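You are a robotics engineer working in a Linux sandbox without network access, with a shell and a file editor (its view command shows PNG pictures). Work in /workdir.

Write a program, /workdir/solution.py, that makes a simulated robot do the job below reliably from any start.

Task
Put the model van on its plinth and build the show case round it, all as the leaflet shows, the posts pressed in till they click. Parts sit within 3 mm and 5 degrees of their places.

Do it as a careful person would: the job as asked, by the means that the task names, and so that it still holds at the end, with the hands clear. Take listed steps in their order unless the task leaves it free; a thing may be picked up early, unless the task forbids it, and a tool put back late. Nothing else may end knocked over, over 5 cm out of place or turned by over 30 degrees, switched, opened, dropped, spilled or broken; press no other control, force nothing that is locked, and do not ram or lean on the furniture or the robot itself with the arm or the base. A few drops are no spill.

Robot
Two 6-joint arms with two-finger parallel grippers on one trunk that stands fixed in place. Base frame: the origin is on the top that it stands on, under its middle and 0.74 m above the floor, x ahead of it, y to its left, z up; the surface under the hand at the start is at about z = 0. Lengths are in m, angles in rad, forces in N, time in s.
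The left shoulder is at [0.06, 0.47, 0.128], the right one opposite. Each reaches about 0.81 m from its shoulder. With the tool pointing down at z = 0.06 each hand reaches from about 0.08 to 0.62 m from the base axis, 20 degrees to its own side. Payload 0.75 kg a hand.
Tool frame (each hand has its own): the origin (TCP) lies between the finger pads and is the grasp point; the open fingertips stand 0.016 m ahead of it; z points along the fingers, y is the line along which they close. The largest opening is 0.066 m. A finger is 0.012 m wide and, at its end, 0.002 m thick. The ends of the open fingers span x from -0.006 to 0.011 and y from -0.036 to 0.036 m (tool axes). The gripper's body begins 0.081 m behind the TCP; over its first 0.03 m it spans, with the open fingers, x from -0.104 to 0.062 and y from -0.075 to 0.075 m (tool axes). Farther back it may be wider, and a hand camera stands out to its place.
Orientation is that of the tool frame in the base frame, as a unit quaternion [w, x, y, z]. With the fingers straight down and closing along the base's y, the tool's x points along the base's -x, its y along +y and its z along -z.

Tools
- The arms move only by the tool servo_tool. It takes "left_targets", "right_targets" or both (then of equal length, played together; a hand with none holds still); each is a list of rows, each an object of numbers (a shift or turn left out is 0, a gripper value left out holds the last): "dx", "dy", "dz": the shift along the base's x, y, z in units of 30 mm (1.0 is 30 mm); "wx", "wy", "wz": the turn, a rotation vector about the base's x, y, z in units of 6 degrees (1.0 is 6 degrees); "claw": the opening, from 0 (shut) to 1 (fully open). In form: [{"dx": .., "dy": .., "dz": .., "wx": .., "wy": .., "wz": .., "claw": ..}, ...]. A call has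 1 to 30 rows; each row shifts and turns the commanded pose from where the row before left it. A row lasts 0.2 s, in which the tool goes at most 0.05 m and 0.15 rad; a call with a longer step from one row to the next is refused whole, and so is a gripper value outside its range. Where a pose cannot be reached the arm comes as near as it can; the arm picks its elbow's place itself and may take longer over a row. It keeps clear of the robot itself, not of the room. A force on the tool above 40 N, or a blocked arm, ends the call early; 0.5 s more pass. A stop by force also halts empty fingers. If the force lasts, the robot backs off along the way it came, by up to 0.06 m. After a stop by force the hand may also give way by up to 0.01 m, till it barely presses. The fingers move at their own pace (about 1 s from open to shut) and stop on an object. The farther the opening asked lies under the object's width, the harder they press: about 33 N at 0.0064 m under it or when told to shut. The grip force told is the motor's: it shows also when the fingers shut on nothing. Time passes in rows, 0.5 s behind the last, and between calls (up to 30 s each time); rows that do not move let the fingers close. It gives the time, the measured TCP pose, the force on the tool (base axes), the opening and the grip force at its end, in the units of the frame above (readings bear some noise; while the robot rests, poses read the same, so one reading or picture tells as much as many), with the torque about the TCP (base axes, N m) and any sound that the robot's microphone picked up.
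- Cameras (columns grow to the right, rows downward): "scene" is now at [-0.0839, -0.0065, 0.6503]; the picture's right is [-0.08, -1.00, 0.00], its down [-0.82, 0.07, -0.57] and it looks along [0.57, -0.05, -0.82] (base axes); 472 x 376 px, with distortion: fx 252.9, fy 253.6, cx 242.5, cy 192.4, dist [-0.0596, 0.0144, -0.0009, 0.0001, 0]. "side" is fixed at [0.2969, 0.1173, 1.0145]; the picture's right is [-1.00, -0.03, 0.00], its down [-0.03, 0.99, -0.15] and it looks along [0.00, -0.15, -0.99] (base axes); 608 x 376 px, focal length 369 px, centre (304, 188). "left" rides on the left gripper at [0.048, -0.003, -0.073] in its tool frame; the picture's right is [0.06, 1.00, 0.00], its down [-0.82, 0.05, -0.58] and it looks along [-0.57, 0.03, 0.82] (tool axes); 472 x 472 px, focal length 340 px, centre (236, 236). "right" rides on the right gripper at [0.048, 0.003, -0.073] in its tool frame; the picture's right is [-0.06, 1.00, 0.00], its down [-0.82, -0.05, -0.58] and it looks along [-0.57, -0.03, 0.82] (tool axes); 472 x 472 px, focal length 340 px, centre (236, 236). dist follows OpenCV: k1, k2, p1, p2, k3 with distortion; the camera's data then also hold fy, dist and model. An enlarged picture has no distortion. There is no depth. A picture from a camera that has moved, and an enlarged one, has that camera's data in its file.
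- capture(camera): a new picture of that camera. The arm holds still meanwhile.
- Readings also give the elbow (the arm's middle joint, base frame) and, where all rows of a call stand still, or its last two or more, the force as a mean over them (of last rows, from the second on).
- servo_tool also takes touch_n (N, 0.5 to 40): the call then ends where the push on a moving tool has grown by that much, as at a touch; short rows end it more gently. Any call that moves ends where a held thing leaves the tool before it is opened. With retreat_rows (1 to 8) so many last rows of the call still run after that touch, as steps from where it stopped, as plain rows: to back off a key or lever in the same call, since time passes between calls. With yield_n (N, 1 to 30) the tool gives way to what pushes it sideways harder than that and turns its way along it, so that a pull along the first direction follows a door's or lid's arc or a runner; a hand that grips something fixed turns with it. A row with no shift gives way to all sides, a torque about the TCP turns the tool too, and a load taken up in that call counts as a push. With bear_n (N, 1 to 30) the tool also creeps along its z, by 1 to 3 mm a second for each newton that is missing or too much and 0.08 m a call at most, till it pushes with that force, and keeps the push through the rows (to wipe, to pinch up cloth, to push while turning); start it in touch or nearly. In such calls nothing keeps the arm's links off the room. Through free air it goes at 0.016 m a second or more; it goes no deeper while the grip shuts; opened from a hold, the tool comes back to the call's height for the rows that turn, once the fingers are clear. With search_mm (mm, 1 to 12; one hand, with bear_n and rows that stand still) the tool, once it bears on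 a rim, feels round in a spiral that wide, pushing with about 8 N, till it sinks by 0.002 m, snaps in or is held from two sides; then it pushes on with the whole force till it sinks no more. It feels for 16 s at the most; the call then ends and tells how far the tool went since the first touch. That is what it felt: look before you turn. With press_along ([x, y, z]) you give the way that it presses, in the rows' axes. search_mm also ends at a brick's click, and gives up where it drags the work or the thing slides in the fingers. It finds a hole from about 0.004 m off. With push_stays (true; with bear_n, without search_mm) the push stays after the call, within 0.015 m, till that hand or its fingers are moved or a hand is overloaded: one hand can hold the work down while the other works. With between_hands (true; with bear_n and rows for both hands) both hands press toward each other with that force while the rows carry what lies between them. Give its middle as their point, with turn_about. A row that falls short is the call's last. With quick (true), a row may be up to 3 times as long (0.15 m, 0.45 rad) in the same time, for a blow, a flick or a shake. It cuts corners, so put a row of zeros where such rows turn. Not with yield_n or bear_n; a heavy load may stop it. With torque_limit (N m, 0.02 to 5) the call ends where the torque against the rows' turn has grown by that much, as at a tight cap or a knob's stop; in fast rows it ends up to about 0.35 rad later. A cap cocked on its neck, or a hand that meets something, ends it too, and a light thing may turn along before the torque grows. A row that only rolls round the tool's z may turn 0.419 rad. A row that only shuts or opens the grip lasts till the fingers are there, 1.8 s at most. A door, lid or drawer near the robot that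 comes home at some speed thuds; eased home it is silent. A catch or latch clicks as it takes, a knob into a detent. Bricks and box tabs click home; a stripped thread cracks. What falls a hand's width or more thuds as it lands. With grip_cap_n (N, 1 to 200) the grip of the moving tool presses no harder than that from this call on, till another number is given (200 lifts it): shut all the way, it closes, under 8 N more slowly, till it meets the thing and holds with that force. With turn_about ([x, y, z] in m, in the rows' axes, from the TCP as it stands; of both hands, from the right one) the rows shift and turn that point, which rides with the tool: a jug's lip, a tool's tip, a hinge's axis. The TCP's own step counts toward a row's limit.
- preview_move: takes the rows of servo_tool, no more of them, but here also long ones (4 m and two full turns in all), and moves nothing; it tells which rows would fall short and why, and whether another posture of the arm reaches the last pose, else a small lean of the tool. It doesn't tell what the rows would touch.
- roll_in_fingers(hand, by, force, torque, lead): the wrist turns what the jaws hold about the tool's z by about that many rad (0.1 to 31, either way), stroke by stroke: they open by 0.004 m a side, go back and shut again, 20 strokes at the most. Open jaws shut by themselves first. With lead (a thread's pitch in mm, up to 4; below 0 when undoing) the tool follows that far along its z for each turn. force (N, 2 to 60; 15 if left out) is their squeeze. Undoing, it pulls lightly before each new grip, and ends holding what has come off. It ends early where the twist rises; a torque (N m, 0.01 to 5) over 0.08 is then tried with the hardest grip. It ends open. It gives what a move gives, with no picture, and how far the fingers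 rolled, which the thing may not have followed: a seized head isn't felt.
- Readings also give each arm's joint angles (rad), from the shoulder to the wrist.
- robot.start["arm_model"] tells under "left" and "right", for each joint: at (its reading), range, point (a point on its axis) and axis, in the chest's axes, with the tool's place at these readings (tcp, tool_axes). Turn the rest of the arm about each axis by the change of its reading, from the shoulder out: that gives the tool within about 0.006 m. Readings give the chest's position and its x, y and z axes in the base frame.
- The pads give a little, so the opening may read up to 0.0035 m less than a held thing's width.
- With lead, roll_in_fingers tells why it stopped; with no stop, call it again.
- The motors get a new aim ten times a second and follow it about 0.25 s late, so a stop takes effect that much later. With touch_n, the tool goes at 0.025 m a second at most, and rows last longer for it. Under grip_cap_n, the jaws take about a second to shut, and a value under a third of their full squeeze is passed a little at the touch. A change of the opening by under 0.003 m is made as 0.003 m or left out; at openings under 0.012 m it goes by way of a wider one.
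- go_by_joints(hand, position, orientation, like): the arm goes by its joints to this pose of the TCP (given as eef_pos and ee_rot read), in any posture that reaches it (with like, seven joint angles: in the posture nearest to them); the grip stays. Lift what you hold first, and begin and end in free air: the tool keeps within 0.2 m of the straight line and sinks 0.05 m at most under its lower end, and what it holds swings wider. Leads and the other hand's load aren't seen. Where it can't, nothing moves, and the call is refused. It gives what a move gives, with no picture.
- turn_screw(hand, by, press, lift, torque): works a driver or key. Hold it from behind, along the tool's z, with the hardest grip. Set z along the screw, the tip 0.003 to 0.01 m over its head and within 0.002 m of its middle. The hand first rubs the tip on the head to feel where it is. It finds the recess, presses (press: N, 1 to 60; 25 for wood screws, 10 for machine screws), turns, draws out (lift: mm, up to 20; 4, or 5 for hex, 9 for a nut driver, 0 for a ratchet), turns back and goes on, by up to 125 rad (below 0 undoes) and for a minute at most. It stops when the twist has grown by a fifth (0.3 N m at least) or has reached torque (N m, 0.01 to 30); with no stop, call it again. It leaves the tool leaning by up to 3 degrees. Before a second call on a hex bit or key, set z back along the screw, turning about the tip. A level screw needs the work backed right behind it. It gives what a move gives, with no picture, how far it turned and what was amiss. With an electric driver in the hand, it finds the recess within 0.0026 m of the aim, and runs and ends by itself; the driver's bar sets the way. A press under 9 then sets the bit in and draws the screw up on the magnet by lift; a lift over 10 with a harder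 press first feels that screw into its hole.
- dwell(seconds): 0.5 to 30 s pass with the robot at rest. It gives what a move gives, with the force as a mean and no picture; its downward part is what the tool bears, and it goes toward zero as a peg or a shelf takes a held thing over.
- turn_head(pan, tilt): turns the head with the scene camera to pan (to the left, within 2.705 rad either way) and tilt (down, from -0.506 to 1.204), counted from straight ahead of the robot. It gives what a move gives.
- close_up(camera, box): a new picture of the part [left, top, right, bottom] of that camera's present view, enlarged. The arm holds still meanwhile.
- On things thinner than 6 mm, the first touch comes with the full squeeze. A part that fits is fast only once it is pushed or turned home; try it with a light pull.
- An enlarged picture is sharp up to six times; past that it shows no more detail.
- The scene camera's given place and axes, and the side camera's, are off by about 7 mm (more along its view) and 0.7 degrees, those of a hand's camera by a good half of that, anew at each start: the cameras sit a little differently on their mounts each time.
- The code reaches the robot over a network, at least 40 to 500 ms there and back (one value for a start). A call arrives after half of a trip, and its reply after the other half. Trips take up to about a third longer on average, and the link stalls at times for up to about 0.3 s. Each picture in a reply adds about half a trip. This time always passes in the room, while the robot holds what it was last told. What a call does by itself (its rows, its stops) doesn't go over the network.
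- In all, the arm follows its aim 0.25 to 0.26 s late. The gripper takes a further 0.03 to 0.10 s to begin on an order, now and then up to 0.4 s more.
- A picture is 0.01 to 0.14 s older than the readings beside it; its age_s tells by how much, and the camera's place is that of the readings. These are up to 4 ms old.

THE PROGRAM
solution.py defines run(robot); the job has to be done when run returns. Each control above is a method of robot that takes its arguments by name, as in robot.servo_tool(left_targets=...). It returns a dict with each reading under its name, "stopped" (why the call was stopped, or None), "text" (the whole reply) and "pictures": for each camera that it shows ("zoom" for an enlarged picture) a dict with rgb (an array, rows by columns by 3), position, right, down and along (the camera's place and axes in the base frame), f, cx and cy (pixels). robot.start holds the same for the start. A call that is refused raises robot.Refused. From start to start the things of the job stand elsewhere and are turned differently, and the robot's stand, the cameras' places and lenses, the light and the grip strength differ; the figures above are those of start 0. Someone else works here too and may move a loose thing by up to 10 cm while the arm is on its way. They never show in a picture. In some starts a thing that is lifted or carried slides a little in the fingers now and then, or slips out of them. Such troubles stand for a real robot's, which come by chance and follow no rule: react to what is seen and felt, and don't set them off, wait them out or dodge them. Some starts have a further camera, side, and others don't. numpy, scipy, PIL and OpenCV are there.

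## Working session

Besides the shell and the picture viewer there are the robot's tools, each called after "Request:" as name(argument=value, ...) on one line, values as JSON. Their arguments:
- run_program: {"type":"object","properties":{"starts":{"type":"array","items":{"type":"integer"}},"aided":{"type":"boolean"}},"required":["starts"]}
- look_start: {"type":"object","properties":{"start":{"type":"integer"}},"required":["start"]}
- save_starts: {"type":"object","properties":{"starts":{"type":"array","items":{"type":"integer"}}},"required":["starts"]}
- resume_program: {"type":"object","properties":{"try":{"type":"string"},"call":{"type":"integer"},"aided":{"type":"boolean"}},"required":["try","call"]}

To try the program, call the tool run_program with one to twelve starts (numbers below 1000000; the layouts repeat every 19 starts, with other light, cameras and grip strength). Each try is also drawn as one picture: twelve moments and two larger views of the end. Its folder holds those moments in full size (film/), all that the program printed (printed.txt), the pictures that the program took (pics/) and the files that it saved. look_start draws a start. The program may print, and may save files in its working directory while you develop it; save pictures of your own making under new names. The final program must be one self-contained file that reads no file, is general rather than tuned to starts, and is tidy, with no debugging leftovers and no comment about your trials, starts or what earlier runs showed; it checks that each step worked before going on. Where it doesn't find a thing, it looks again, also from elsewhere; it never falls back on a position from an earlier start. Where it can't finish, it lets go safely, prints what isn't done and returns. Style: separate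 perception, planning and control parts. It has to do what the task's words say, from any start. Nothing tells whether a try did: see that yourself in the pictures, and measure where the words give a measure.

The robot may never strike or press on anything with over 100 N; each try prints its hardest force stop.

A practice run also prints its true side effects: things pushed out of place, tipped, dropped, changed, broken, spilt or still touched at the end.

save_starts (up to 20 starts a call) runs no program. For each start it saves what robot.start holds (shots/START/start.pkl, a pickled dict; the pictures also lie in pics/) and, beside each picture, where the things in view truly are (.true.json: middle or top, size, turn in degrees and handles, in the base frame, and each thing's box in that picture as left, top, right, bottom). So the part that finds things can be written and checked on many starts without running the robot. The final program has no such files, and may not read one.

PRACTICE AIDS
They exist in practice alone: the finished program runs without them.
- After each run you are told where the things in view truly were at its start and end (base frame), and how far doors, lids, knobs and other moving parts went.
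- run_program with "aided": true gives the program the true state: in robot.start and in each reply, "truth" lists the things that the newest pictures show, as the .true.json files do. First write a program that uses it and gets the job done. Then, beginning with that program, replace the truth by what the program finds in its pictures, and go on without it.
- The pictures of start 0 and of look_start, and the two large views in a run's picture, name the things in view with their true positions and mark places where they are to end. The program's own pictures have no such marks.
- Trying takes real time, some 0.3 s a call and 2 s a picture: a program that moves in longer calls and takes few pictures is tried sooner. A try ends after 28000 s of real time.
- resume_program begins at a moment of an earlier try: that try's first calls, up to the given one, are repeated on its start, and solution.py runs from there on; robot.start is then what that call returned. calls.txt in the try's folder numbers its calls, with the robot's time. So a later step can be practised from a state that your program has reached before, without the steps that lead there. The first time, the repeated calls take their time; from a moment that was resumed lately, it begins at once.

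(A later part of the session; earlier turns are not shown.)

```bash
cd /workdir; cat > summ.py <<'E'
import json,pickle,glob
for s in range(19):
    th={}
    for f in glob.glob(f'shots/{s}/pics/*.true.json'):
        for t in json.load(open(f))['things']:
            th[(t['name'],tuple(t.get('centre',t.get('top',[]))))]=t
    d=pickle.load(open(f'shots/{s}/start.pkl','rb'))
    print('==',s,d['left_eef_pos'],d['right_eef_pos'],d['chest position'],d['head pan, tilt'], list(d['pictures']))
    o=''
    for k in sorted(th):
        t=th[k]
        if 'size' not in t: o+=f"\n   {t}"; continue
        if t['name'] in('corner post','long pane','short pane'): o+=f" {t['name'][0]}{t['centre'][:2]}{t['yaw']}"; continue
        o+=f"\n    {t['name']} {t['centre']} {t['size']} {t['yaw']} {t['tilt']} {t['foot_top_z']}"
    print(o)
E
python3 summ.py | cut -c1-330
```

```text
== 0 [0.3398, 0.0931, 0.2233] [0.3226, -0.1443, 0.2773] [0.0001, 0.0001, 0.1279] [-0.086, 0.967] ['scene', 'right', 'left', 'side']

    case board [0.358, -0.02, 0.011] [0.74, 0.29, 0.021] -90.0 0 [0.0, 0.021]
    case leaflet [0.633, -0.02, 0.133] [0.42, 0.193, 0.265] -90.0 0 [0.0, 0.265]
    case lid [0.217, 0.186, 0.023] [0.182, 0.112, 0.03] -5.0 0 [0.008, 0.039] c[0.428, 0.141]-90.0 c[0.428, 0.191]-90.0 c[0.428, 0.241]-90.0 c[0.428, 0.291]-90.0 l[0.368, -0.256]-90.0 l[0.453, -0.256]-90.0
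    model plinth [0.338, -0.02, 0.018] [0.188, 0.118, 0.02] -90.0 0 [0.008, 0.028]
    model van [0.468, -0.079, 0.032] [0.121, 0.048, 0.047] 128.0 0 [0.008, 0.055] s[0.28, -0.32]-90.0 s[0.28, -0.198]-90.0
== 1 [0.3352, 0.1092, 0.2232] [0.3272, -0.1308, 0.2235] [-0.0002, 0.0002, 0.128] [0.065, 1.011] ['scene', 'right', 'left', 'side']

    case board [0.358, -0.02, 0.011] [0.74, 0.29, 0.021] -90.0 0 [0.0, 0.021]
    case leaflet [0.619, -0.013, 0.133] [0.42, 0.193, 0.265] -89.0 0 [0.0, 0.265]
    case lid [0.225, 0.271, 0.023] [0.182, 0.112, 0.03] 48.0 0 [0.008, 0.039] c[0.428, 0.141]-90.0 c[0.428, 0.191]-90.0 c[0.428, 0.241]-90.0 c[0.428, 0.291]-90.0 l[0.368, -0.256]-90.0 l[0.453, -0.256]-90.0
    model plinth [0.338, -0.02, 0.018] [0.188, 0.118, 0.02] -90.0 0 [0.008, 0.028]
    model van [0.466, -0.001, 0.032] [0.121, 0.048, 0.047] -96.0 0 [0.008, 0.055]
   {'name': 'polishing cloth', 'centre': [0.315, 0.507, 0.019], 'corners': [[0.21, 0.471, 0.011], [0.429, 0.443, 0.004], [0.46, 0.467, 0.001], [0.221, 0.608, 0.018]], 'top_z': 0.061, 'own_corners': [[0.46, 0.467, 0.001], [0.338, 0.456, 0.001], [0.221, 0.608, 0.018], [0.314, 0.469, 0.042]], 'lies_open': 0.23} s[0.28, -0.32]-90.0 
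== 2 [0.3486, 0.05, 0.2225] [0.3629, -0.2055, 0.2241] [0.0001, 0.0002, 0.1279] [-0.044, 0.937] ['scene', 'right', 'left', 'side']

    case board [0.358, -0.07, 0.011] [0.74, 0.29, 0.021] -90.0 0 [0.0, 0.021]
    case leaflet [0.634, -0.09, 0.133] [0.42, 0.193, 0.265] -90.0 0 [0.0, 0.265]
    case lid [0.31, 0.225, 0.023] [0.182, 0.112, 0.03] 59.0 0 [0.008, 0.039] c[0.428, 0.091]-90.0 c[0.428, 0.141]-90.0 c[0.428, 0.191]-90.0 c[0.428, 0.241]-90.0 l[0.368, -0.306]-90.0 l[0.453, -0.306]-90.0
    model plinth [0.338, -0.07, 0.018] [0.188, 0.118, 0.02] -90.0 0 [0.008, 0.028]
    model van [0.45, -0.109, 0.032] [0.121, 0.048, 0.047] -89.0 0 [0.008, 0.055]
   {'name': 'orange t-shirt', 'centre': [0.531, -0.551, 0.044], 'corners': [[0.383, -0.487, 0.007], [0.43, -0.636, 0.002], [0.607, -0.615, 0.061], [0.602, -0.462, 0.003]], 'top_z': 0.144, 'own_corners': [[0.523, -0.458, 0.003], [0.549, -0.562, 0.002], [0.402, -0.471, 0.012], [0.59, -0.483, 0.001]], 'lies_open': 0.12, 'neck': [0.
== 3 [0.3287, 0.1288, 0.2439] [0.3011, -0.1838, 0.2603] [-0.0, 0.0, 0.1278] [0.016, 0.951] ['scene', 'right', 'left', 'side']

    case board [0.358, -0.02, 0.011] [0.74, 0.29, 0.021] -90.0 0 [0.0, 0.021]
    case leaflet [0.62, -0.04, 0.133] [0.42, 0.193, 0.265] -91.0 0 [0.0, 0.265]
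    case lid [0.232, 0.194, 0.023] [0.182, 0.112, 0.03] -64.0 0 [0.008, 0.039] c[0.428, 0.141]-90.0 c[0.428, 0.191]-90.0 c[0.428, 0.241]-90.0 c[0.428, 0.291]-90.0 l[0.368, -0.256]-90.0 l[0.453, -0.256]-90.0
    model plinth [0.338, -0.02, 0.018] [0.188, 0.118, 0.02] -90.0 0 [0.008, 0.028]
    model van [0.464, -0.083, 0.032] [0.121, 0.048, 0.047] -92.0 0 [0.008, 0.055]
   {'name': 'orange t-shirt', 'centre': [0.531, -0.501, 0.044], 'corners': [[0.383, -0.437, 0.007], [0.43, -0.586, 0.002], [0.607, -0.565, 0.061], [0.602, -0.412, 0.003]], 'top_z': 0.144, 'own_corners': [[0.523, -0.408, 0.003], [0.549, -0.512, 0.002], [0.402, -0.421, 0.012], [0.59, -0.433, 0.001]], 'lies_open': 0.12, 'neck': [0.
   {'name': 'polishing cloth', 'centre': [0.315, 0.507, 0.019], 'corners': [[0.21, 0.471, 0.011], [0.429, 0.443, 0.004], [0.46, 0.467, 0.001], [0.221, 0.608, 0.018]], 'top_z': 0.061, 'own_corners': [[0.46, 0.467, 0.001], [0.338, 0.456, 0.001], [0.221, 0.608, 0.018], [0.314, 0.47, 0.042]], 'lies_open': 0.23} s[0.28, -0.32]-90.0 s
== 4 [0.333, 0.1135, 0.2234] [0.2736, -0.0918, 0.2721] [-0.0, 0.0, 0.1281] [-0.084, 0.881] ['scene', 'right', 'left', 'side']

    case board [0.358, -0.02, 0.011] [0.74, 0.29, 0.021] -90.0 0 [0.0, 0.021]
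    case leaflet [0.63, -0.025, 0.133] [0.42, 0.193, 0.265] -89.0 0 [0.0, 0.265]
    case lid [0.259, 0.217, 0.023] [0.182, 0.112, 0.03] -107.0 0 [0.008, 0.039] c[0.428, 0.141]-90.0 c[0.428, 0.191]-90.0 c[0.428, 0.241]-90.0 c[0.428, 0.291]-90.0 l[0.368, -0.256]-90.0 l[0.453, -0.256]-90.0
    model plinth [0.338, -0.02, 0.018] [0.188, 0.118, 0.02] -90.0 0 [0.008, 0.028]
    model van [0.472, 0.024, 0.032] [0.121, 0.048, 0.047] -78.0 0 [0.008, 0.055]
   {'name': 'polishing cloth', 'centre': [0.315, 0.507, 0.019], 'corners': [[0.21, 0.471, 0.011], [0.429, 0.443, 0.004], [0.46, 0.467, 0.001], [0.221, 0.608, 0.018]], 'top_z': 0.061, 'own_corners': [[0.46, 0.467, 0.001], [0.338, 0.456, 0.001], [0.221, 0.608, 0.018], [0.314, 0.47, 0.042]], 'lies_open': 0.23} s[0.28, -0.32]-90.0 s
== 5 [0.3009, 0.1847, 0.246] [0.3249, -0.1359, 0.2646] [0.0, 0.0002, 0.1279] [0.087, 0.918] ['scene', 'right', 'left', 'side']

    case board [0.358, -0.02, 0.011] [0.74, 0.29, 0.021] -90.0 0 [0.0, 0.021]
    case leaflet [0.619, -0.01, 0.133] [0.42, 0.193, 0.265] -89.0 0 [0.0, 0.265]
    case lid [0.215, 0.194, 0.023] [0.182, 0.112, 0.03] 33.0 0 [0.008, 0.039] c[0.428, 0.141]-90.0 c[0.428, 0.191]-90.0 c[0.428, 0.241]-90.0 c[0.428, 0.291]-90.0 l[0.368, -0.256]-90.0 l[0.453, -0.256]-90.0
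    model plinth [0.338, -0.02, 0.018] [0.188, 0.118, 0.02] -90.0 0 [0.008, 0.028]
    model van [0.518, 0.289, 0.027] [0.121, 0.048, 0.047] 167.0 7 [-0.003, 0.058]
   {'name': 'polishing cloth', 'centre': [0.315, 0.507, 0.019], 'corners': [[0.21, 0.471, 0.011], [0.429, 0.443, 0.004], [0.46, 0.467, 0.001], [0.221, 0.608, 0.018]], 'top_z': 0.061, 'own_corners': [[0.46, 0.467, 0.001], [0.338, 0.456, 0.001], [0.221, 0.608, 0.018], [0.314, 0.47, 0.042]], 'lies_open': 0.23, 'box': [467, 192, 472
== 6 [0.3478, 0.0572, 0.2226] [0.3426, -0.2383, 0.2496] [0.0001, 0.0, 0.128] [-0.124, 0.899] ['scene', 'right', 'left', 'side']

    case board [0.358, -0.07, 0.011] [0.74, 0.29, 0.021] -90.0 0 [0.0, 0.021]
    case leaflet [0.626, -0.068, 0.133] [0.42, 0.193, 0.265] -90.0 0 [0.0, 0.265]
    case lid [0.248, 0.199, 0.023] [0.182, 0.112, 0.03] 140.0 0 [0.008, 0.039] c[0.428, 0.091]-90.0 c[0.428, 0.141]-90.0 c[0.428, 0.191]-90.0 c[0.428, 0.241]-90.0 l[0.368, -0.306]-90.0 l[0.453, -0.306]-90.0
    model plinth [0.338, -0.07, 0.018] [0.188, 0.118, 0.02] -90.0 0 [0.008, 0.028]
    model van [0.46, -0.07, 0.032] [0.121, 0.048, 0.047] -87.0 0 [0.008, 0.055]
   {'name': 'orange t-shirt', 'centre': [0.531, -0.552, 0.044], 'corners': [[0.383, -0.487, 0.007], [0.43, -0.636, 0.002], [0.606, -0.615, 0.061], [0.602, -0.462, 0.003]], 'top_z': 0.144, 'own_corners': [[0.523, -0.458, 0.003], [0.549, -0.562, 0.002], [0.402, -0.471, 0.012], [0.59, -0.483, 0.001]], 'lies_open': 0.12, 'neck': [0.
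   {'name': 'polishing cloth', 'centre': [0.315, 0.457, 0.019], 'corners': [[0.21, 0.421, 0.011], [0.429, 0.393, 0.004], [0.46, 0.417, 0.001], [0.221, 0.558, 0.018]], 'top_z': 0.061, 'own_corners': [[0.46, 0.417, 0.001], [0.338, 0.406, 0.001], [0.221, 0.558, 0.018], [0.314, 0.419, 0.042]], 'lies_open': 0.23} s[0.28, -0.37]-90.0 
== 7 [0.2746, 0.0895, 0.2772] [0.3359, -0.2487, 0.2735] [-0.0001, 0.0, 0.128] [0.002, 1.136] ['scene', 'right', 'left', 'side']

    case board [0.358, -0.07, 0.011] [0.74, 0.29, 0.021] -90.0 0 [0.0, 0.021]
    case leaflet [0.623, -0.067, 0.133] [0.42, 0.193, 0.265] -90.0 0 [0.0, 0.265]
    case lid [0.263, 0.254, 0.023] [0.182, 0.112, 0.03] -63.0 0 [0.008, 0.039] c[0.428, 0.091]-90.0 c[0.428, 0.141]-90.0 c[0.428, 0.191]-90.0 c[0.428, 0.241]-90.0 l[0.368, -0.306]-90.0 l[0.453, -0.306]-90.0
    model plinth [0.338, -0.07, 0.018] [0.188, 0.118, 0.02] -90.0 0 [0.008, 0.028]
    model van [0.46, -0.07, 0.032] [0.121, 0.048, 0.047] -87.0 0 [0.008, 0.055]
   {'name': 'orange t-shirt', 'centre': [0.531, -0.551, 0.044], 'corners': [[0.383, -0.487, 0.007], [0.43, -0.636, 0.002], [0.607, -0.615, 0.061], [0.602, -0.462, 0.003]], 'top_z': 0.144, 'own_corners': [[0.523, -0.458, 0.003], [0.549, -0.562, 0.002], [0.402, -0.471, 0.012], [0.59, -0.483, 0.001]], 'lies_open': 0.12, 'neck': [0.
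== 8 [0.3276, 0.1304, 0.2595] [0.3576, -0.2147, 0.2239] [-0.0001, -0.0001, 0.128] [-0.038, 0.918] ['scene', 'right', 'left', 'side']

    case board [0.358, -0.02, 0.011] [0.74, 0.29, 0.021] -90.0 0 [0.0, 0.021]
    case leaflet [0.63, -0.101, 0.133] [0.42, 0.193, 0.265] -92.0 0 [0.0, 0.265]
    case lid [0.235, 0.227, 0.023] [0.182, 0.112, 0.03] -153.0 0 [0.008, 0.039] c[0.428, 0.141]-90.0 c[0.428, 0.191]-90.0 c[0.428, 0.241]-90.0 c[0.428, 0.291]-90.0 l[0.368, -0.256]-90.0 l[0.453, -0.256]-90.0
    model plinth [0.338, -0.02, 0.018] [0.188, 0.118, 0.02] -90.0 0 [0.008, 0.028]
    model van [0.448, -0.06, 0.032] [0.121, 0.048, 0.047] 96.0 0 [0.008, 0.055]
   {'name': 'orange t-shirt', 'centre': [0.531, -0.502, 0.044], 'corners': [[0.383, -0.437, 0.007], [0.43, -0.586, 0.002], [0.606, -0.565, 0.061], [0.602, -0.412, 0.003]], 'top_z': 0.144, 'own_corners': [[0.523, -0.408, 0.003], [0.549, -0.512, 0.002], [0.402, -0.421, 0.012], [0.59, -0.433, 0.001]], 'lies_open': 0.12, 'neck': [0.
   {'name': 'polishing cloth', 'centre': [0.315, 0.507, 0.019], 'corners': [[0.21, 0.471, 0.011], [0.429, 0.443, 0.004], [0.46, 0.467, 0.001], [0.221, 0.608, 0.018]], 'top_z': 0.061, 'own_corners': [[0.46, 0.467, 0.001], [0.338, 0.456, 0.001], [0.221, 0.608, 0.018], [0.314, 0.469, 0.042]], 'lies_open': 0.23} s[0.28, -0.32]-90.0 
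== 9 [0.3492, 0.2288, 0.2238] [0.344, -0.0804, 0.223] [-0.0002, -0.0, 0.1279] [-0.143, 1.054] ['scene', 'right', 'left', 'side']

    case board [0.358, 0.03, 0.011] [0.74, 0.29, 0.021] -90.0 0 [0.0, 0.021]
    case leaflet [0.633, 0.03, 0.133] [0.42, 0.193, 0.265] -90.0 0 [0.0, 0.265]
    case lid [0.268, 0.227, 0.023] [0.182, 0.112, 0.03] 5.0 0 [0.008, 0.039] c[0.428, 0.191]-90.0 c[0.428, 0.241]-90.0 c[0.428, 0.291]-90.0 c[0.428, 0.341]-90.0 l[0.368, -0.206]-90.0 l[0.453, -0.206]-90.0
    model plinth [0.338, 0.03, 0.018] [0.188, 0.118, 0.02] -90.0 0 [0.008, 0.028]
    model van [0.453, -0.019, 0.032] [0.121, 0.048, 0.047] 73.0 0 [0.008, 0.055]
   {'name': 'polishing cloth', 'centre': [0.315, 0.557, 0.019], 'corners': [[0.21, 0.521, 0.011], [0.429, 0.493, 0.004], [0.46, 0.517, 0.001], [0.221, 0.658, 0.018]], 'top_z': 0.061, 'own_corners': [[0.46, 0.517, 0.001], [0.338, 0.506, 0.001], [0.221, 0.658, 0.018], [0.314, 0.52, 0.042]], 'lies_open': 0.23} s[0.28, -0.27]-90.0 s
== 10 [0.3342, 0.1119, 0.2238] [0.3585, -0.2134, 0.2242] [0.0002, -0.0001, 0.128] [-0.049, 1.096] ['scene', 'right', 'left', 'side']

    case board [0.358, -0.02, 0.011] [0.74, 0.29, 0.021] -90.0 0 [0.0, 0.021]
    case leaflet [0.631, -0.054, 0.133] [0.42, 0.193, 0.265] -90.0 0 [0.0, 0.265]
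    case lid [0.229, 0.248, 0.023] [0.182, 0.112, 0.03] 45.0 0 [0.008, 0.039] c[0.428, 0.141]-90.0 c[0.428, 0.191]-90.0 c[0.428, 0.241]-90.0 c[0.428, 0.291]-90.0 l[0.368, -0.256]-90.0 l[0.453, -0.256]-90.0
    model plinth [0.338, -0.02, 0.018] [0.188, 0.118, 0.02] -90.0 0 [0.008, 0.028]
    model van [0.442, -0.074, 0.032] [0.121, 0.048, 0.047] -82.0 0 [0.008, 0.055]
   {'name': 'orange t-shirt', 'centre': [0.531, -0.502, 0.044], 'corners': [[0.383, -0.437, 0.007], [0.43, -0.586, 0.002], [0.606, -0.565, 0.061], [0.602, -0.412, 0.003]], 'top_z': 0.144, 'own_corners': [[0.523, -0.408, 0.003], [0.549, -0.512, 0.002], [0.402, -0.421, 0.012], [0.59, -0.433, 0.001]], 'lies_open': 0.12, 'neck': [0.
   {'name': 'polishing cloth', 'centre': [0.315, 0.507, 0.019], 'corners': [[0.21, 0.471, 0.011], [0.429, 0.443, 0.004], [0.46, 0.467, 0.001], [0.221, 0.608, 0.018]], 'top_z': 0.061, 'own_corners': [[0.46, 0.467, 0.001], [0.338, 0.456, 0.001], [0.221, 0.608, 0.018], [0.314, 0.469, 0.042]], 'lies_open': 0.23} s[0.28, -0.32]-90.0 
== 11 [0.3251, 0.1363, 0.2643] [0.3247, -0.1376, 0.2239] [0.0, -0.0002, 0.1279] [0.0, 0.89] ['scene', 'right', 'left', 'side']

    case board [0.358, -0.02, 0.011] [0.74, 0.29, 0.021] -90.0 0 [0.0, 0.021]
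    case leaflet [0.624, -0.13, 0.133] [0.42, 0.193, 0.265] -92.0 0 [0.0, 0.265]
    case lid [0.236, 0.192, 0.023] [0.182, 0.112, 0.03] -131.0 0 [0.008, 0.039] c[0.428, 0.141]-90.0 c[0.428, 0.191]-90.0 c[0.428, 0.241]-90.0 c[0.428, 0.291]-90.0 l[0.368, -0.256]-90.0 l[0.453, -0.256]-90.0
    model plinth [0.338, -0.02, 0.018] [0.188, 0.118, 0.02] -90.0 0 [0.008, 0.028]
    model van [0.46, -0.02, 0.032] [0.121, 0.048, 0.047] -87.0 0 [0.008, 0.055]
   {'name': 'polishing cloth', 'centre': [0.315, 0.507, 0.019], 'corners': [[0.21, 0.471, 0.011], [0.429, 0.443, 0.004], [0.46, 0.467, 0.001], [0.221, 0.608, 0.018]], 'top_z': 0.061, 'own_corners': [[0.46, 0.467, 0.001], [0.338, 0.456, 0.001], [0.221, 0.608, 0.018], [0.314, 0.469, 0.042]], 'lies_open': 0.23} s[0.28, -0.32]-90.0 
== 12 [0.3335, 0.1141, 0.2235] [0.3689, -0.1941, 0.2242] [0.0001, 0.0001, 0.1278] [-0.227, 0.864] ['scene', 'right', 'left', 'side']

    case board [0.358, -0.07, 0.011] [0.74, 0.29, 0.021] -90.0 0 [0.0, 0.021]
    case leaflet [0.616, -0.053, 0.133] [0.42, 0.193, 0.265] -90.0 0 [0.0, 0.265]
    case lid [0.244, 0.177, 0.023] [0.182, 0.112, 0.03] 117.0 0 [0.008, 0.039] c[0.428, 0.091]-90.0 c[0.428, 0.141]-90.0 c[0.428, 0.191]-90.0 c[0.428, 0.241]-90.0 l[0.368, -0.306]-90.0 l[0.453, -0.306]-90.0
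    model plinth [0.338, -0.07, 0.018] [0.188, 0.118, 0.02] -90.0 0 [0.008, 0.028]
    model van [0.46, -0.07, 0.032] [0.121, 0.048, 0.047] -87.0 0 [0.008, 0.055]
   {'name': 'orange t-shirt', 'centre': [0.531, -0.552, 0.044], 'corners': [[0.383, -0.487, 0.007], [0.43, -0.636, 0.002], [0.606, -0.615, 0.061], [0.602, -0.462, 0.003]], 'top_z': 0.144, 'own_corners': [[0.523, -0.458, 0.003], [0.549, -0.562, 0.002], [0.402, -0.471, 0.012], [0.59, -0.483, 0.001]], 'lies_open': 0.12, 'neck': [0.
   {'name': 'polishing cloth', 'centre': [0.315, 0.457, 0.019], 'corners': [[0.21, 0.421, 0.011], [0.429, 0.393, 0.004], [0.46, 0.417, 0.001], [0.221, 0.558, 0.018]], 'top_z': 0.061, 'own_corners': [[0.46, 0.417, 0.001], [0.338, 0.406, 0.001], [0.221, 0.558, 0.018], [0.314, 0.419, 0.042]], 'lies_open': 0.23} s[0.28, -0.37]-90.0 
== 13 [0.3214, 0.1454, 0.2236] [0.317, -0.1541, 0.2457] [-0.0001, 0.0001, 0.1279] [-0.068, 0.915] ['scene', 'right', 'left', 'side']

    case board [0.358, -0.02, 0.011] [0.74, 0.29, 0.021] -90.0 0 [0.0, 0.021]
    case leaflet [0.625, -0.031, 0.133] [0.42, 0.193, 0.265] -92.0 0 [0.0, 0.265]
    case lid [0.268, 0.256, 0.023] [0.182, 0.112, 0.03] -90.0 0 [0.008, 0.039] c[0.428, 0.141]-90.0 c[0.428, 0.191]-90.0 c[0.428, 0.241]-90.0 c[0.428, 0.291]-90.0 l[0.368, -0.256]-90.0 l[0.453, -0.256]-90.0
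    model plinth [0.338, -0.02, 0.018] [0.188, 0.118, 0.02] -90.0 0 [0.008, 0.028]
    model van [0.46, -0.02, 0.032] [0.121, 0.048, 0.047] -87.0 0 [0.008, 0.055]
   {'name': 'polishing cloth', 'centre': [0.315, 0.507, 0.019], 'corners': [[0.21, 0.471, 0.011], [0.429, 0.443, 0.004], [0.46, 0.467, 0.001], [0.221, 0.608, 0.018]], 'top_z': 0.061, 'own_corners': [[0.46, 0.467, 0.001], [0.338, 0.456, 0.001], [0.221, 0.608, 0.018], [0.314, 0.47, 0.042]], 'lies_open': 0.23} s[0.28, -0.32]-90.0 s
== 14 [0.3163, 0.1555, 0.2235] [0.3247, -0.1372, 0.2463] [-0.0001, 0.0001, 0.1281] [-0.103, 0.876] ['scene', 'right', 'left', 'side']

    case board [0.358, -0.02, 0.011] [0.74, 0.29, 0.021] -90.0 0 [0.0, 0.021]
    case leaflet [0.633, -0.02, 0.133] [0.42, 0.193, 0.265] -90.0 0 [0.0, 0.265]
    case lid [0.265, 0.233, 0.023] [0.182, 0.112, 0.03] 148.0 0 [0.008, 0.039] c[0.428, 0.141]-90.0 c[0.428, 0.191]-90.0 c[0.428, 0.241]-90.0 c[0.428, 0.291]-90.0 l[0.368, -0.256]-90.0 l[0.453, -0.256]-90.0
    model plinth [0.338, -0.02, 0.018] [0.188, 0.118, 0.02] -90.0 0 [0.008, 0.028]
    model van [0.46, -0.02, 0.032] [0.121, 0.048, 0.047] -87.0 0 [0.008, 0.055]
   {'name': 'polishing cloth', 'centre': [0.315, 0.507, 0.019], 'corners': [[0.21, 0.471, 0.011], [0.429, 0.443, 0.004], [0.46, 0.467, 0.001], [0.221, 0.608, 0.018]], 'top_z': 0.061, 'own_corners': [[0.46, 0.467, 0.001], [0.338, 0.456, 0.001], [0.221, 0.608, 0.018], [0.314, 0.469, 0.042]], 'lies_open': 0.23} s[0.28, -0.32]-90.0 
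== 15 [0.3347, 0.108, 0.2228] [0.2668, -0.1102, 0.2757] [-0.0001, 0.0001, 0.128] [-0.117, 0.838] ['scene', 'right', 'left', 'side']

    case board [0.358, -0.02, 0.011] [0.74, 0.29, 0.021] -90.0 0 [0.0, 0.021]
    case leaflet [0.63, -0.025, 0.133] [0.42, 0.193, 0.265] -89.0 0 [0.0, 0.265]
    case lid [0.277, 0.195, 0.023] [0.182, 0.112, 0.03] -86.0 0 [0.008, 0.039] c[0.428, 0.141]-90.0 c[0.428, 0.191]-90.0 c[0.428, 0.241]-90.0 c[0.428, 0.291]-90.0 l[0.368, -0.256]-90.0 l[0.453, -0.256]-90.0
    model plinth [0.338, -0.02, 0.018] [0.188, 0.118, 0.02] -90.0 0 [0.008, 0.028]
    model van [0.46, -0.02, 0.032] [0.121, 0.048, 0.047] -87.0 0 [0.008, 0.055]
   {'name': 'polishing cloth', 'centre': [0.315, 0.507, 0.019], 'corners': [[0.21, 0.471, 0.011], [0.429, 0.443, 0.004], [0.46, 0.467, 0.001], [0.221, 0.608, 0.018]], 'top_z': 0.061, 'own_corners': [[0.46, 0.467, 0.001], [0.338, 0.456, 0.001], [0.221, 0.608, 0.018], [0.314, 0.469, 0.042]], 'lies_open': 0.23} s[0.28, -0.32]-90.0 
== 16 [0.3266, 0.1327, 0.2238] [0.3673, -0.1965, 0.2242] [-0.0002, 0.0, 0.1281] [0.058, 0.946] ['scene', 'right', 'left', 'side']

    case board [0.358, -0.02, 0.011] [0.74, 0.29, 0.021] -90.0 0 [0.0, 0.021]
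    case leaflet [0.634, -0.011, 0.133] [0.42, 0.193, 0.265] -90.0 0 [0.0, 0.265]
    case lid [0.306, 0.252, 0.023] [0.182, 0.112, 0.03] 100.0 0 [0.008, 0.039] c[0.428, 0.141]-90.0 c[0.428, 0.191]-90.0 c[0.428, 0.241]-90.0 c[0.428, 0.291]-90.0 l[0.368, -0.256]-90.0 l[0.453, -0.256]-90.0
    model plinth [0.338, -0.02, 0.018] [0.188, 0.118, 0.02] -90.0 0 [0.008, 0.028]
    model van [0.498, -0.003, 0.028] [0.121, 0.048, 0.047] -92.0 11 [0.0, 0.055]
   {'name': 'orange t-shirt', 'centre': [0.531, -0.501, 0.044], 'corners': [[0.383, -0.437, 0.007], [0.43, -0.586, 0.002], [0.607, -0.565, 0.061], [0.602, -0.412, 0.003]], 'top_z': 0.144, 'own_corners': [[0.523, -0.408, 0.003], [0.549, -0.512, 0.002], [0.402, -0.421, 0.012], [0.59, -0.433, 0.001]], 'lies_open': 0.12, 'neck': [0.
   {'name': 'polishing cloth', 'centre': [0.315, 0.507, 0.019], 'corners': [[0.21, 0.471, 0.011], [0.429, 0.443, 0.004], [0.46, 0.467, 0.001], [0.221, 0.608, 0.018]], 'top_z': 0.061, 'own_corners': [[0.46, 0.467, 0.001], [0.338, 0.456, 0.001], [0.221, 0.608, 0.018], [0.314, 0.47, 0.042]], 'lies_open': 0.23} s[0.28, -0.32]-90.0 s
== 17 [0.3209, 0.1456, 0.2239] [0.3668, -0.1977, 0.2236] [0.0002, 0.0001, 0.1281] [0.059, 0.937] ['scene', 'right', 'left', 'side']

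    case board [0.358, -0.02, 0.011] [0.74, 0.29, 0.021] -90.0 0 [0.0, 0.021]
    case leaflet [0.631, 0.009, 0.133] [0.42, 0.193, 0.265] -91.0 0 [0.0, 0.265]
    case lid [0.26, 0.244, 0.023] [0.182, 0.112, 0.03] 38.0 0 [0.008, 0.039] c[0.428, 0.141]-90.0 c[0.428, 0.191]-90.0 c[0.428, 0.241]-90.0 c[0.428, 0.291]-90.0 l[0.368, -0.256]-90.0 l[0.453, -0.256]-90.0
    model plinth [0.338, -0.02, 0.018] [0.188, 0.118, 0.02] -90.0 0 [0.008, 0.028]
    model van [0.462, -0.038, 0.032] [0.121, 0.048, 0.047] 63.0 0 [0.008, 0.055]
   {'name': 'orange t-shirt', 'centre': [0.531, -0.502, 0.044], 'corners': [[0.383, -0.437, 0.007], [0.43, -0.586, 0.002], [0.606, -0.565, 0.061], [0.602, -0.412, 0.003]], 'top_z': 0.144, 'own_corners': [[0.523, -0.408, 0.003], [0.549, -0.512, 0.002], [0.402, -0.421, 0.012], [0.59, -0.433, 0.001]], 'lies_open': 0.12, 'neck': [0.
   {'name': 'polishing cloth', 'centre': [0.315, 0.507, 0.019], 'corners': [[0.21, 0.471, 0.011], [0.429, 0.443, 0.004], [0.46, 0.467, 0.001], [0.221, 0.608, 0.018]], 'top_z': 0.061, 'own_corners': [[0.46, 0.467, 0.001], [0.338, 0.456, 0.001], [0.221, 0.608, 0.018], [0.314, 0.469, 0.042]], 'lies_open': 0.23} s[0.28, -0.32]-90.0 
== 18 [0.3258, 0.1336, 0.223] [0.3023, -0.1821, 0.2462] [-0.0002, -0.0001, 0.128] [-0.113, 1.042] ['scene', 'right', 'left', 'side']

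    case board [0.358, -0.02, 0.011] [0.74, 0.29, 0.021] -90.0 0 [0.0, 0.021]
    case leaflet [0.633, -0.02, 0.133] [0.42, 0.193, 0.265] -90.0 0 [0.0, 0.265]
    case lid [0.296, 0.252, 0.023] [0.182, 0.112, 0.03] -105.0 0 [0.008, 0.039] c[0.428, 0.141]-90.0 c[0.428, 0.191]-90.0 c[0.428, 0.241]-90.0 c[0.428, 0.291]-90.0 l[0.368, -0.256]-90.0 l[0.453, -0.256]-90.0
    model plinth [0.338, -0.02, 0.018] [0.188, 0.118, 0.02] -90.0 0 [0.008, 0.028]
    model van [0.48, -0.054, 0.032] [0.121, 0.048, 0.047] -91.0 0 [0.008, 0.055]
   {'name': 'orange t-shirt', 'centre': [0.531, -0.501, 0.044], 'corners': [[0.383, -0.437, 0.007], [0.43, -0.586, 0.002], [0.607, -0.565, 0.061], [0.602, -0.412, 0.003]], 'top_z': 0.144, 'own_corners': [[0.523, -0.408, 0.003], [0.549, -0.512, 0.002], [0.402, -0.421, 0.012], [0.59, -0.433, 0.001]], 'lies_open': 0.12, 'neck': [0.
   {'name': 'polishing cloth', 'centre': [0.315, 0.507, 0.019], 'corners': [[0.21, 0.471, 0.011], [0.429, 0.443, 0.004], [0.46, 0.467, 0.001], [0.221, 0.608, 0.018]], 'top_z': 0.061, 'own_corners': [[0.46, 0.467, 0.001], [0.338, 0.456, 0.001], [0.221, 0.608, 0.018], [0.314, 0.47, 0.042]], 'lies_open': 0.23} s[0.28, -0.32]-90.0 s
```

View /workdir/pics/mont0.png

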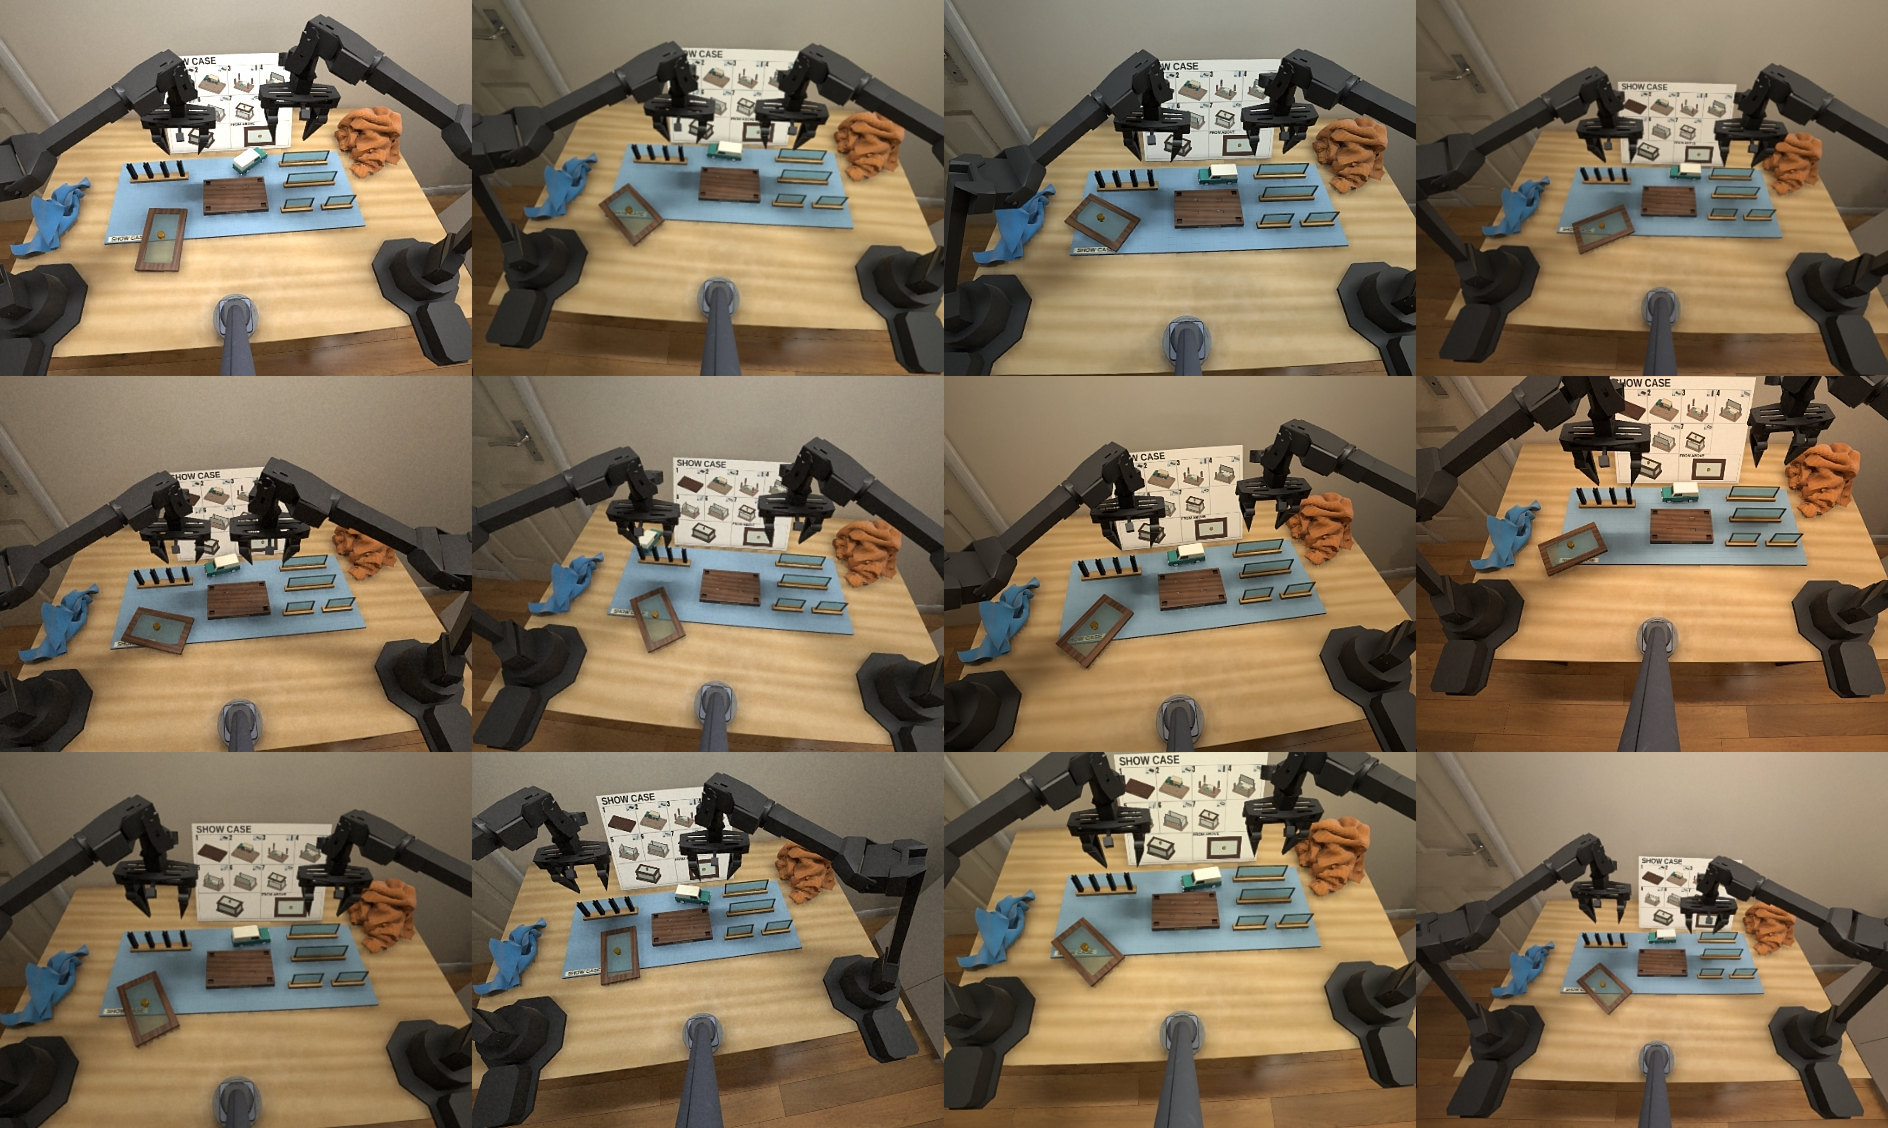

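View /workdir/pics/mont1.png

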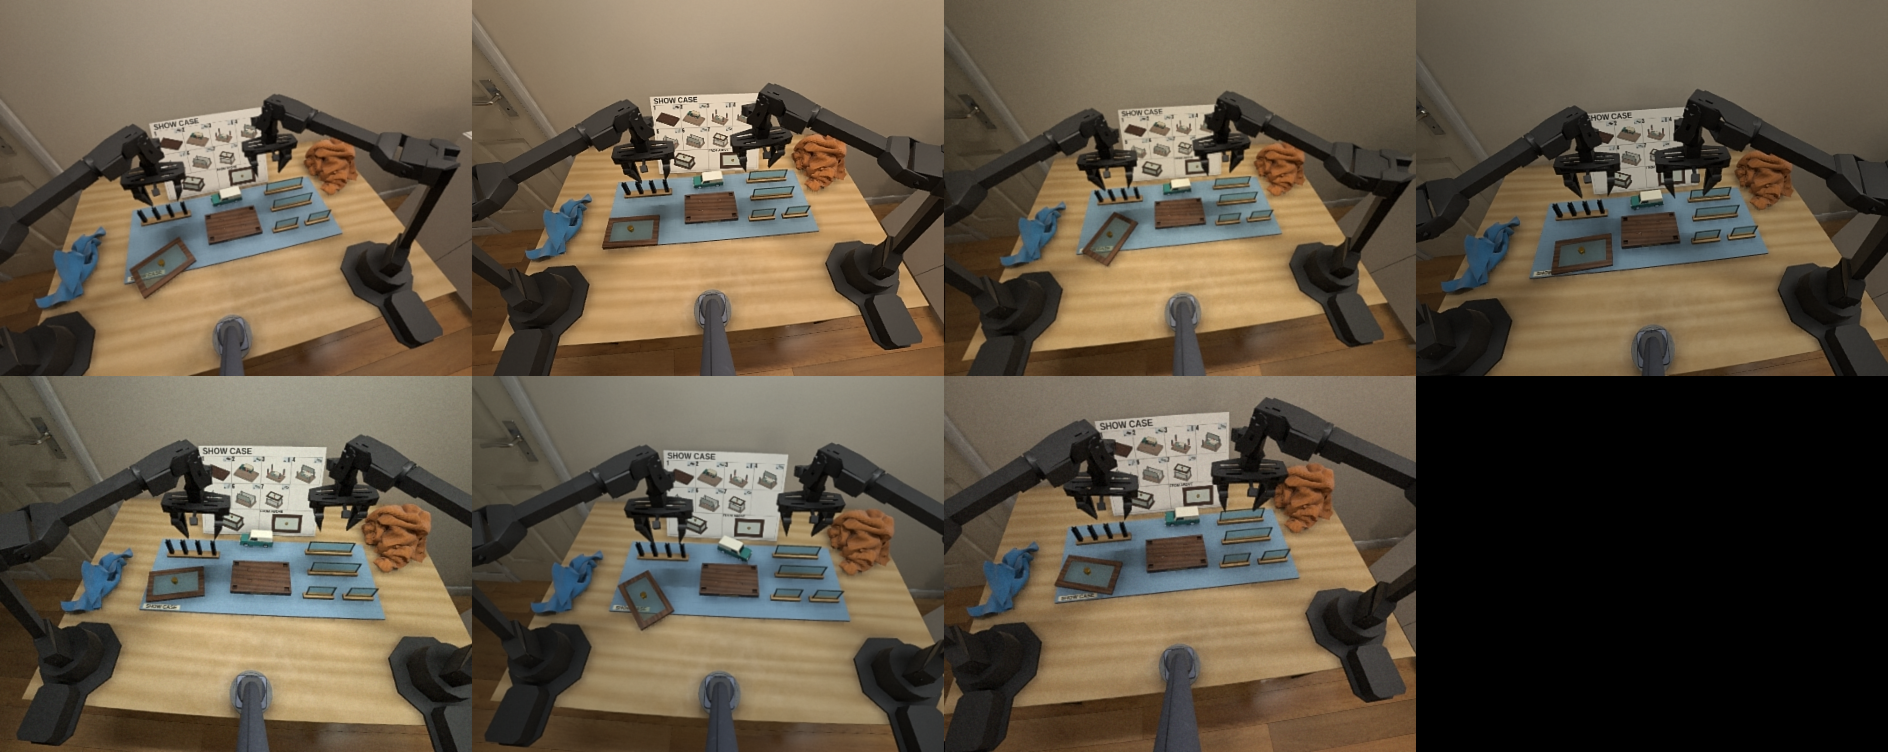

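```bash
cd /workdir; cat > solution.py <<'E'
import numpy as np, os, time, pickle
from scipy.spatial.transform import Rotation as Rot
def quat2R(q): return Rot.from_quat([q[1],q[2],q[3],q[0]]).as_matrix()
def run(robot):
    print(os.getcwd(), os.listdir('.'))
    print([k for k in dir(robot) if not k.startswith('_')])
    r=robot.servo_tool(left_targets=[{'dy':1.0,'dx':-0.3}]*6, right_targets=[{'dy':-1.0,'dx':-0.3}]*6)
    print(r['text']); print(r.keys(), r['pictures'].keys())
    r=robot.turn_head(pan=0,tilt=0.75)
    print(r['text'], r['pictures'].keys())
    r=robot.capture(camera='scene')
    print(r['text'])
    p=r['pictures']['scene']
    def proj(X):
        d=np.array(X)-p['position']; z=d@p['along']
        return p['cx']+p['f']*(d@p['right'])/z, p['cy']+p['f']*(d@p['down'])/z
    a=proj([0.72,0.2,0.27]); b=proj([0.54,-0.24,0])
    print(a,b)
    r=robot.close_up(camera='scene',box=[int(a[0]),int(a[1]),int(b[0]),int(b[1])])
    print(r['text'], {k:(v if k!='rgb' else v.shape) for k,v in r['pictures']['zoom'].items()})
    w=(b[0]-a[0])/2;h=(b[1]-a[1])/2
    for i in range(2):
        for j in range(2):
            r=robot.close_up(camera='scene',box=[int(a[0]+i*w),int(a[1]+j*h),int(a[0]+i*w+w),int(a[1]+j*h+h)])
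    r=robot.servo_tool(left_targets=[{'dy':-1.4,'dx':0.7,'dz':0.4}]*6)
    print(r['text'])
    r=robot.capture(camera='left')
    for box in ([0,236,236,472],[118,236,354,472],[236,236,472,472],[118,0,354,236]):
        r=robot.close_up(camera='left',box=box)
    print(r['text'], {k:(v if k!='rgb' else v.shape) for k,v in r['pictures']['zoom'].items()})
E
```

```text
(no output)
```

Request:
run_program(starts=[0], aided=true)

```text
start 0: the program ran to its end; ended at 9 s after 14 calls; force stops 0; side effects: none; picture: runs/003_start0/film.png
truly, at the start (base frame, m): model van middle [0.468, -0.079, 0.032], turned 128.0 degrees; long pane middle [0.368, -0.256, 0.04], turned -90.0 degrees; short pane middle [0.28, -0.198, 0.04], turned -90.0 degrees; long pane middle [0.453, -0.256, 0.04], turned -90.0 degrees; short pane middle [0.28, -0.32, 0.04], turned -90.0 degrees; case lid middle [0.217, 0.186, 0.023], turned -5.0 degrees; corner post middle [0.428, 0.291, 0.045], turned -90.0 degrees; corner post middle [0.428, 0.241, 0.045], turned -90.0 degrees; corner post middle [0.428, 0.191, 0.045], turned -90.0 degrees; corner post middle [0.428, 0.141, 0.045], turned -90.0 degrees; model plinth middle [0.338, -0.02, 0.018], turned -90.0 degrees; case board middle [0.358, -0.02, 0.011], turned -90.0 degrees; case leaflet middle [0.633, -0.02, 0.133], turned -90.0 degrees
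truly, at the end (base frame, m): model van middle [0.468, -0.079, 0.032], turned 128.0 degrees; long pane middle [0.368, -0.256, 0.04], turned -90.0 degrees; short pane middle [0.28, -0.198, 0.04], turned -90.0 degrees; long pane middle [0.453, -0.256, 0.04], turned -90.0 degrees; short pane middle [0.28, -0.32, 0.04], turned -90.0 degrees; case lid middle [0.217, 0.186, 0.023], turned -5.0 degrees; corner post middle [0.428, 0.291, 0.045], turned -90.0 degrees; corner post middle [0.428, 0.241, 0.045], turned -90.0 degrees; corner post middle [0.428, 0.191, 0.045], turned -90.0 degrees; corner post middle [0.428, 0.141, 0.045], turned -90.0 degrees; model plinth middle [0.338, -0.02, 0.018], turned -90.0 degrees; case board middle [0.358, -0.02, 0.011], turned -90.0 degrees; case leaflet middle [0.633, -0.02, 0.133], turned -90.0 degrees; orange t-shirt middle [0.531, -0.502, 0.044], its own corners (two of the hem, then the upper outer ends) [[0.523, -0.408, 0.003], [0.549, -0.512, 0.002], [0.402, -0.421, 0.012], [0.59, -0.433, 0.001]], the middle of its top edge [0.499, -0.612, 0.005], 12% lying open
truth', 'pictures']) dict_keys([])
t: 3.2
left_eef_pos: [0.2857, 0.2722, 0.2261]
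left_ee_rot: [-0.006, 0.002, 1.0, 0.005]
left_wrist_force: [8.2, -8.1, 4.3]
left_torque: [0.15, 0.18, 0.04]
left_opening: 0.066
left_grip_force: 0.1
left_joint angles: [0.719, -0.185, 0.0, 1.784, 0.0, 1.56, 0.714]
left_elbow: [0.062, 0.4679, 0.4341]
right_eef_pos: [0.2697, -0.3234, 0.2801]
right_ee_rot: [-0.004, -0.002, 1.0, -0.002]
right_wrist_force: [7.0, 5.8, 3.8]
right_torque: [0.12, -0.29, -0.04]
right_opening: 0.066
right_grip_force: 0.1
right_joint angles: [0.609, -0.323, 0.0, 1.73, 0.002, 1.744, 0.606]
right_elbow: [0.0279, -0.4919, 0.4309]
chest position: [0.0001, 0.0001, 0.1279]
chest axes: [[1.0, 0.0, 0.0], [0.0, 1.0, 0.0], [0.0, 0.0, 1.0]]
head pan, tilt: [0.0, 0.752] dict_keys([])
taken
(np.float64(182.8350627573729), np.float64(117.83420191979187)) (np.float64(309.6260565314167), np.float64(211.86709955226064))
3.69 times; it has an f, cx and cy of its own {'position': array([-7.120e-02, -1.000e-04,  6.681e-01]), 'right': array([-4.e-04, -1.e+00,  0.e+00]), 'down': array([-6.838e-01,  3.000e-04, -7.297e-01]), 'along': array([ 7.297e-01, -3.000e-04, -6.838e-01]), 'f': 932.5, 'cx': 224.7, 'cy': 293.3, 'age_s': 0.068, 'rgb': (376, 472, 3)}
t: 7.4
left_eef_pos: [0.381, 0.0875, 0.2787]
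left_ee_rot: [0.009, 0.004, 1.0, -0.012]
left_wrist_force: [-9.1, 11.7, -14.1]
left_torque: [-2.66, -2.09, -0.07]
left_opening: 0.066
left_grip_force: 0.0
left_joint angles: [0.873, 0.707, 0.0, 0.297, 0.002, 2.108, 0.866]
left_elbow: [0.2139, 0.2861, 0.317]
left hand out of reach, approached as far as the arm can: row 5 (row 5: joint 5 at its end (1 is at the shoulder); short by 0.033 m and 0.0 rad)
right_eef_pos: [0.2692, -0.3238, 0.2799]
right_ee_rot: [-0.004, -0.002, 1.0, -0.002]
right_wrist_force: [5.0, 4.0, 4.5]
right_torque: [0.02, -0.23, -0.04]
right_opening: 0.066
right_grip_force: 0.0
right_joint angles: [0.607, -0.323, 0.0, 1.731, 0.003, 1.744, 0.606]
right_elbow: [0.0279, -0.4919, 0.4309]
left joints allow a turn about the tool's z of: [3.84, -2.094]
chest position: [0.0001, 0.0001, 0.1279]
chest axes: [[1.0, 0.0, 0.0], [0.0, 1.0, 0.0], [0.0, 0.0, 1.0]]
head pan, tilt: [0.0, 0.752]
2.00 times; it has an f, cx and cy of its own {'position': array([0.335 , 0.0834, 0.3482]), 'right': array([-0.0524,  0.9978, -0.0407]), 'down': array([0.7983, 0.0663, 0.5987]), 'along': array([ 0.6   , -0.0011, -0.8   ]), 'f': 678.9, 'cx': 236.0, 'cy': 472.0, 'age_s': 0.073, 'rgb': (472, 472, 3)}
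```

```bash
cd /workdir; ls -R runs/003_start0; head -c 1500 runs/003_start0/printed.txt; cat runs/003_start0/calls.txt | cut -c1-200
```

```text
runs/003_start0:
calls.txt
film
film.png
pics
printed.txt
solution.py

runs/003_start0/film:
00_0s.png
01_0s.png
02_3s.png
03_3s.png
04_3s.png
05_3s.png
06_9s.png
07_9s.png
08_9s.png
09_9s.png
10_9s.png
11_9s.png

runs/003_start0/pics:
000_left.json
000_left.png
000_right.json
000_right.png
000_scene.json
000_scene.png
000_side.json
000_side.png
003_scene.json
003_scene.png
004_zoom.json
004_zoom.png
005_zoom.json
005_zoom.png
006_zoom.json
006_zoom.png
007_zoom.json
007_zoom.png
008_zoom.json
008_zoom.png
010_left.json
010_left.png
011_zoom.json
011_zoom.png
012_zoom.json
012_zoom.png
013_zoom.json
013_zoom.png
015_zoom.json
015_zoom.png
/workdir/runs/003_start0 ['.link', 'solution.py', 'printed.txt', 'pics']
['Refused', 'start']
t: 1.9
left_eef_pos: [0.2859, 0.2719, 0.2265]
left_ee_rot: [-0.005, 0.002, 1.0, 0.004]
left_wrist_force: [7.7, -5.9, 4.7]
left_torque: [0.17, 0.22, 0.0]
left_opening: 0.066
left_grip_force: 0.0
left_joint angles: [0.719, -0.185, 0.0, 1.78, 0.0, 1.56, 0.716]
left_elbow: [0.063, 0.4679, 0.434]
right_eef_pos: [0.2704, -0.3227, 0.2811]
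right_ee_rot: [-0.003, -0.001, 1.0, -0.001]
right_wrist_force: [6.8, 4.9, 4.7]
right_torque: [0.12, -0.28, -0.02]
right_opening: 0.066
right_grip_force: 0.0
right_joint angles: [0.609, -0.319, 0.0, 1.726, 0.002, 1.742, 0.606]
right_elbow: [0.029, -0.492, 0.432]
left joints allow a turn about the tool's z of: [3.665, -2.269]
right joints allow a turn about the tool's z of: [2.443, -3.665]
chest position: [0.0001, 0.0001, 0.1279]
chest axes: [[1.0, 0.0, 0.0], [0.0, 1.0, 0.0], [0.0, 0.0, 1.0]]
head pan, tilt: [-0.086, 0.967]
dict_keys(['stopped', 'text', 't', 'left_eef_pos', 'left_ee_rot', 'left_wrist_force', 'left_torque', 'left_opening', 'left_grip_force', 'left_joint angles', 'left_elbow', 'right_eef_pos', 'right_ee_rot', 'right_wrist_force', 'right_torque', 'right_opening', 'right_grip_force', 'right_joint angles', 'right_elbow', "left joints allow a turn about the tool's z of", "right joints allow a turn about the tool's z of", 'chest position', 'chest axes', 'head pan, tilt', 'truth', 'pictures']) dict_keys([])
t: 3.2
left_eef_pos: [0.2857, 0.2722, 0.221 1.9 s servo_tool
2 3.2 s turn_head
3 3.5 s capture
4 3.8 s close_up
5 4.2 s close_up
6 4.5 s close_up
7 5.0 s close_up
8 5.3 s close_up
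9 7.4 s servo_tool
10 7.6 s capture
11 8.0 s close_up
12 8.3 s close_up
13 8.6 s close_up
14 9.0 s close_up
```

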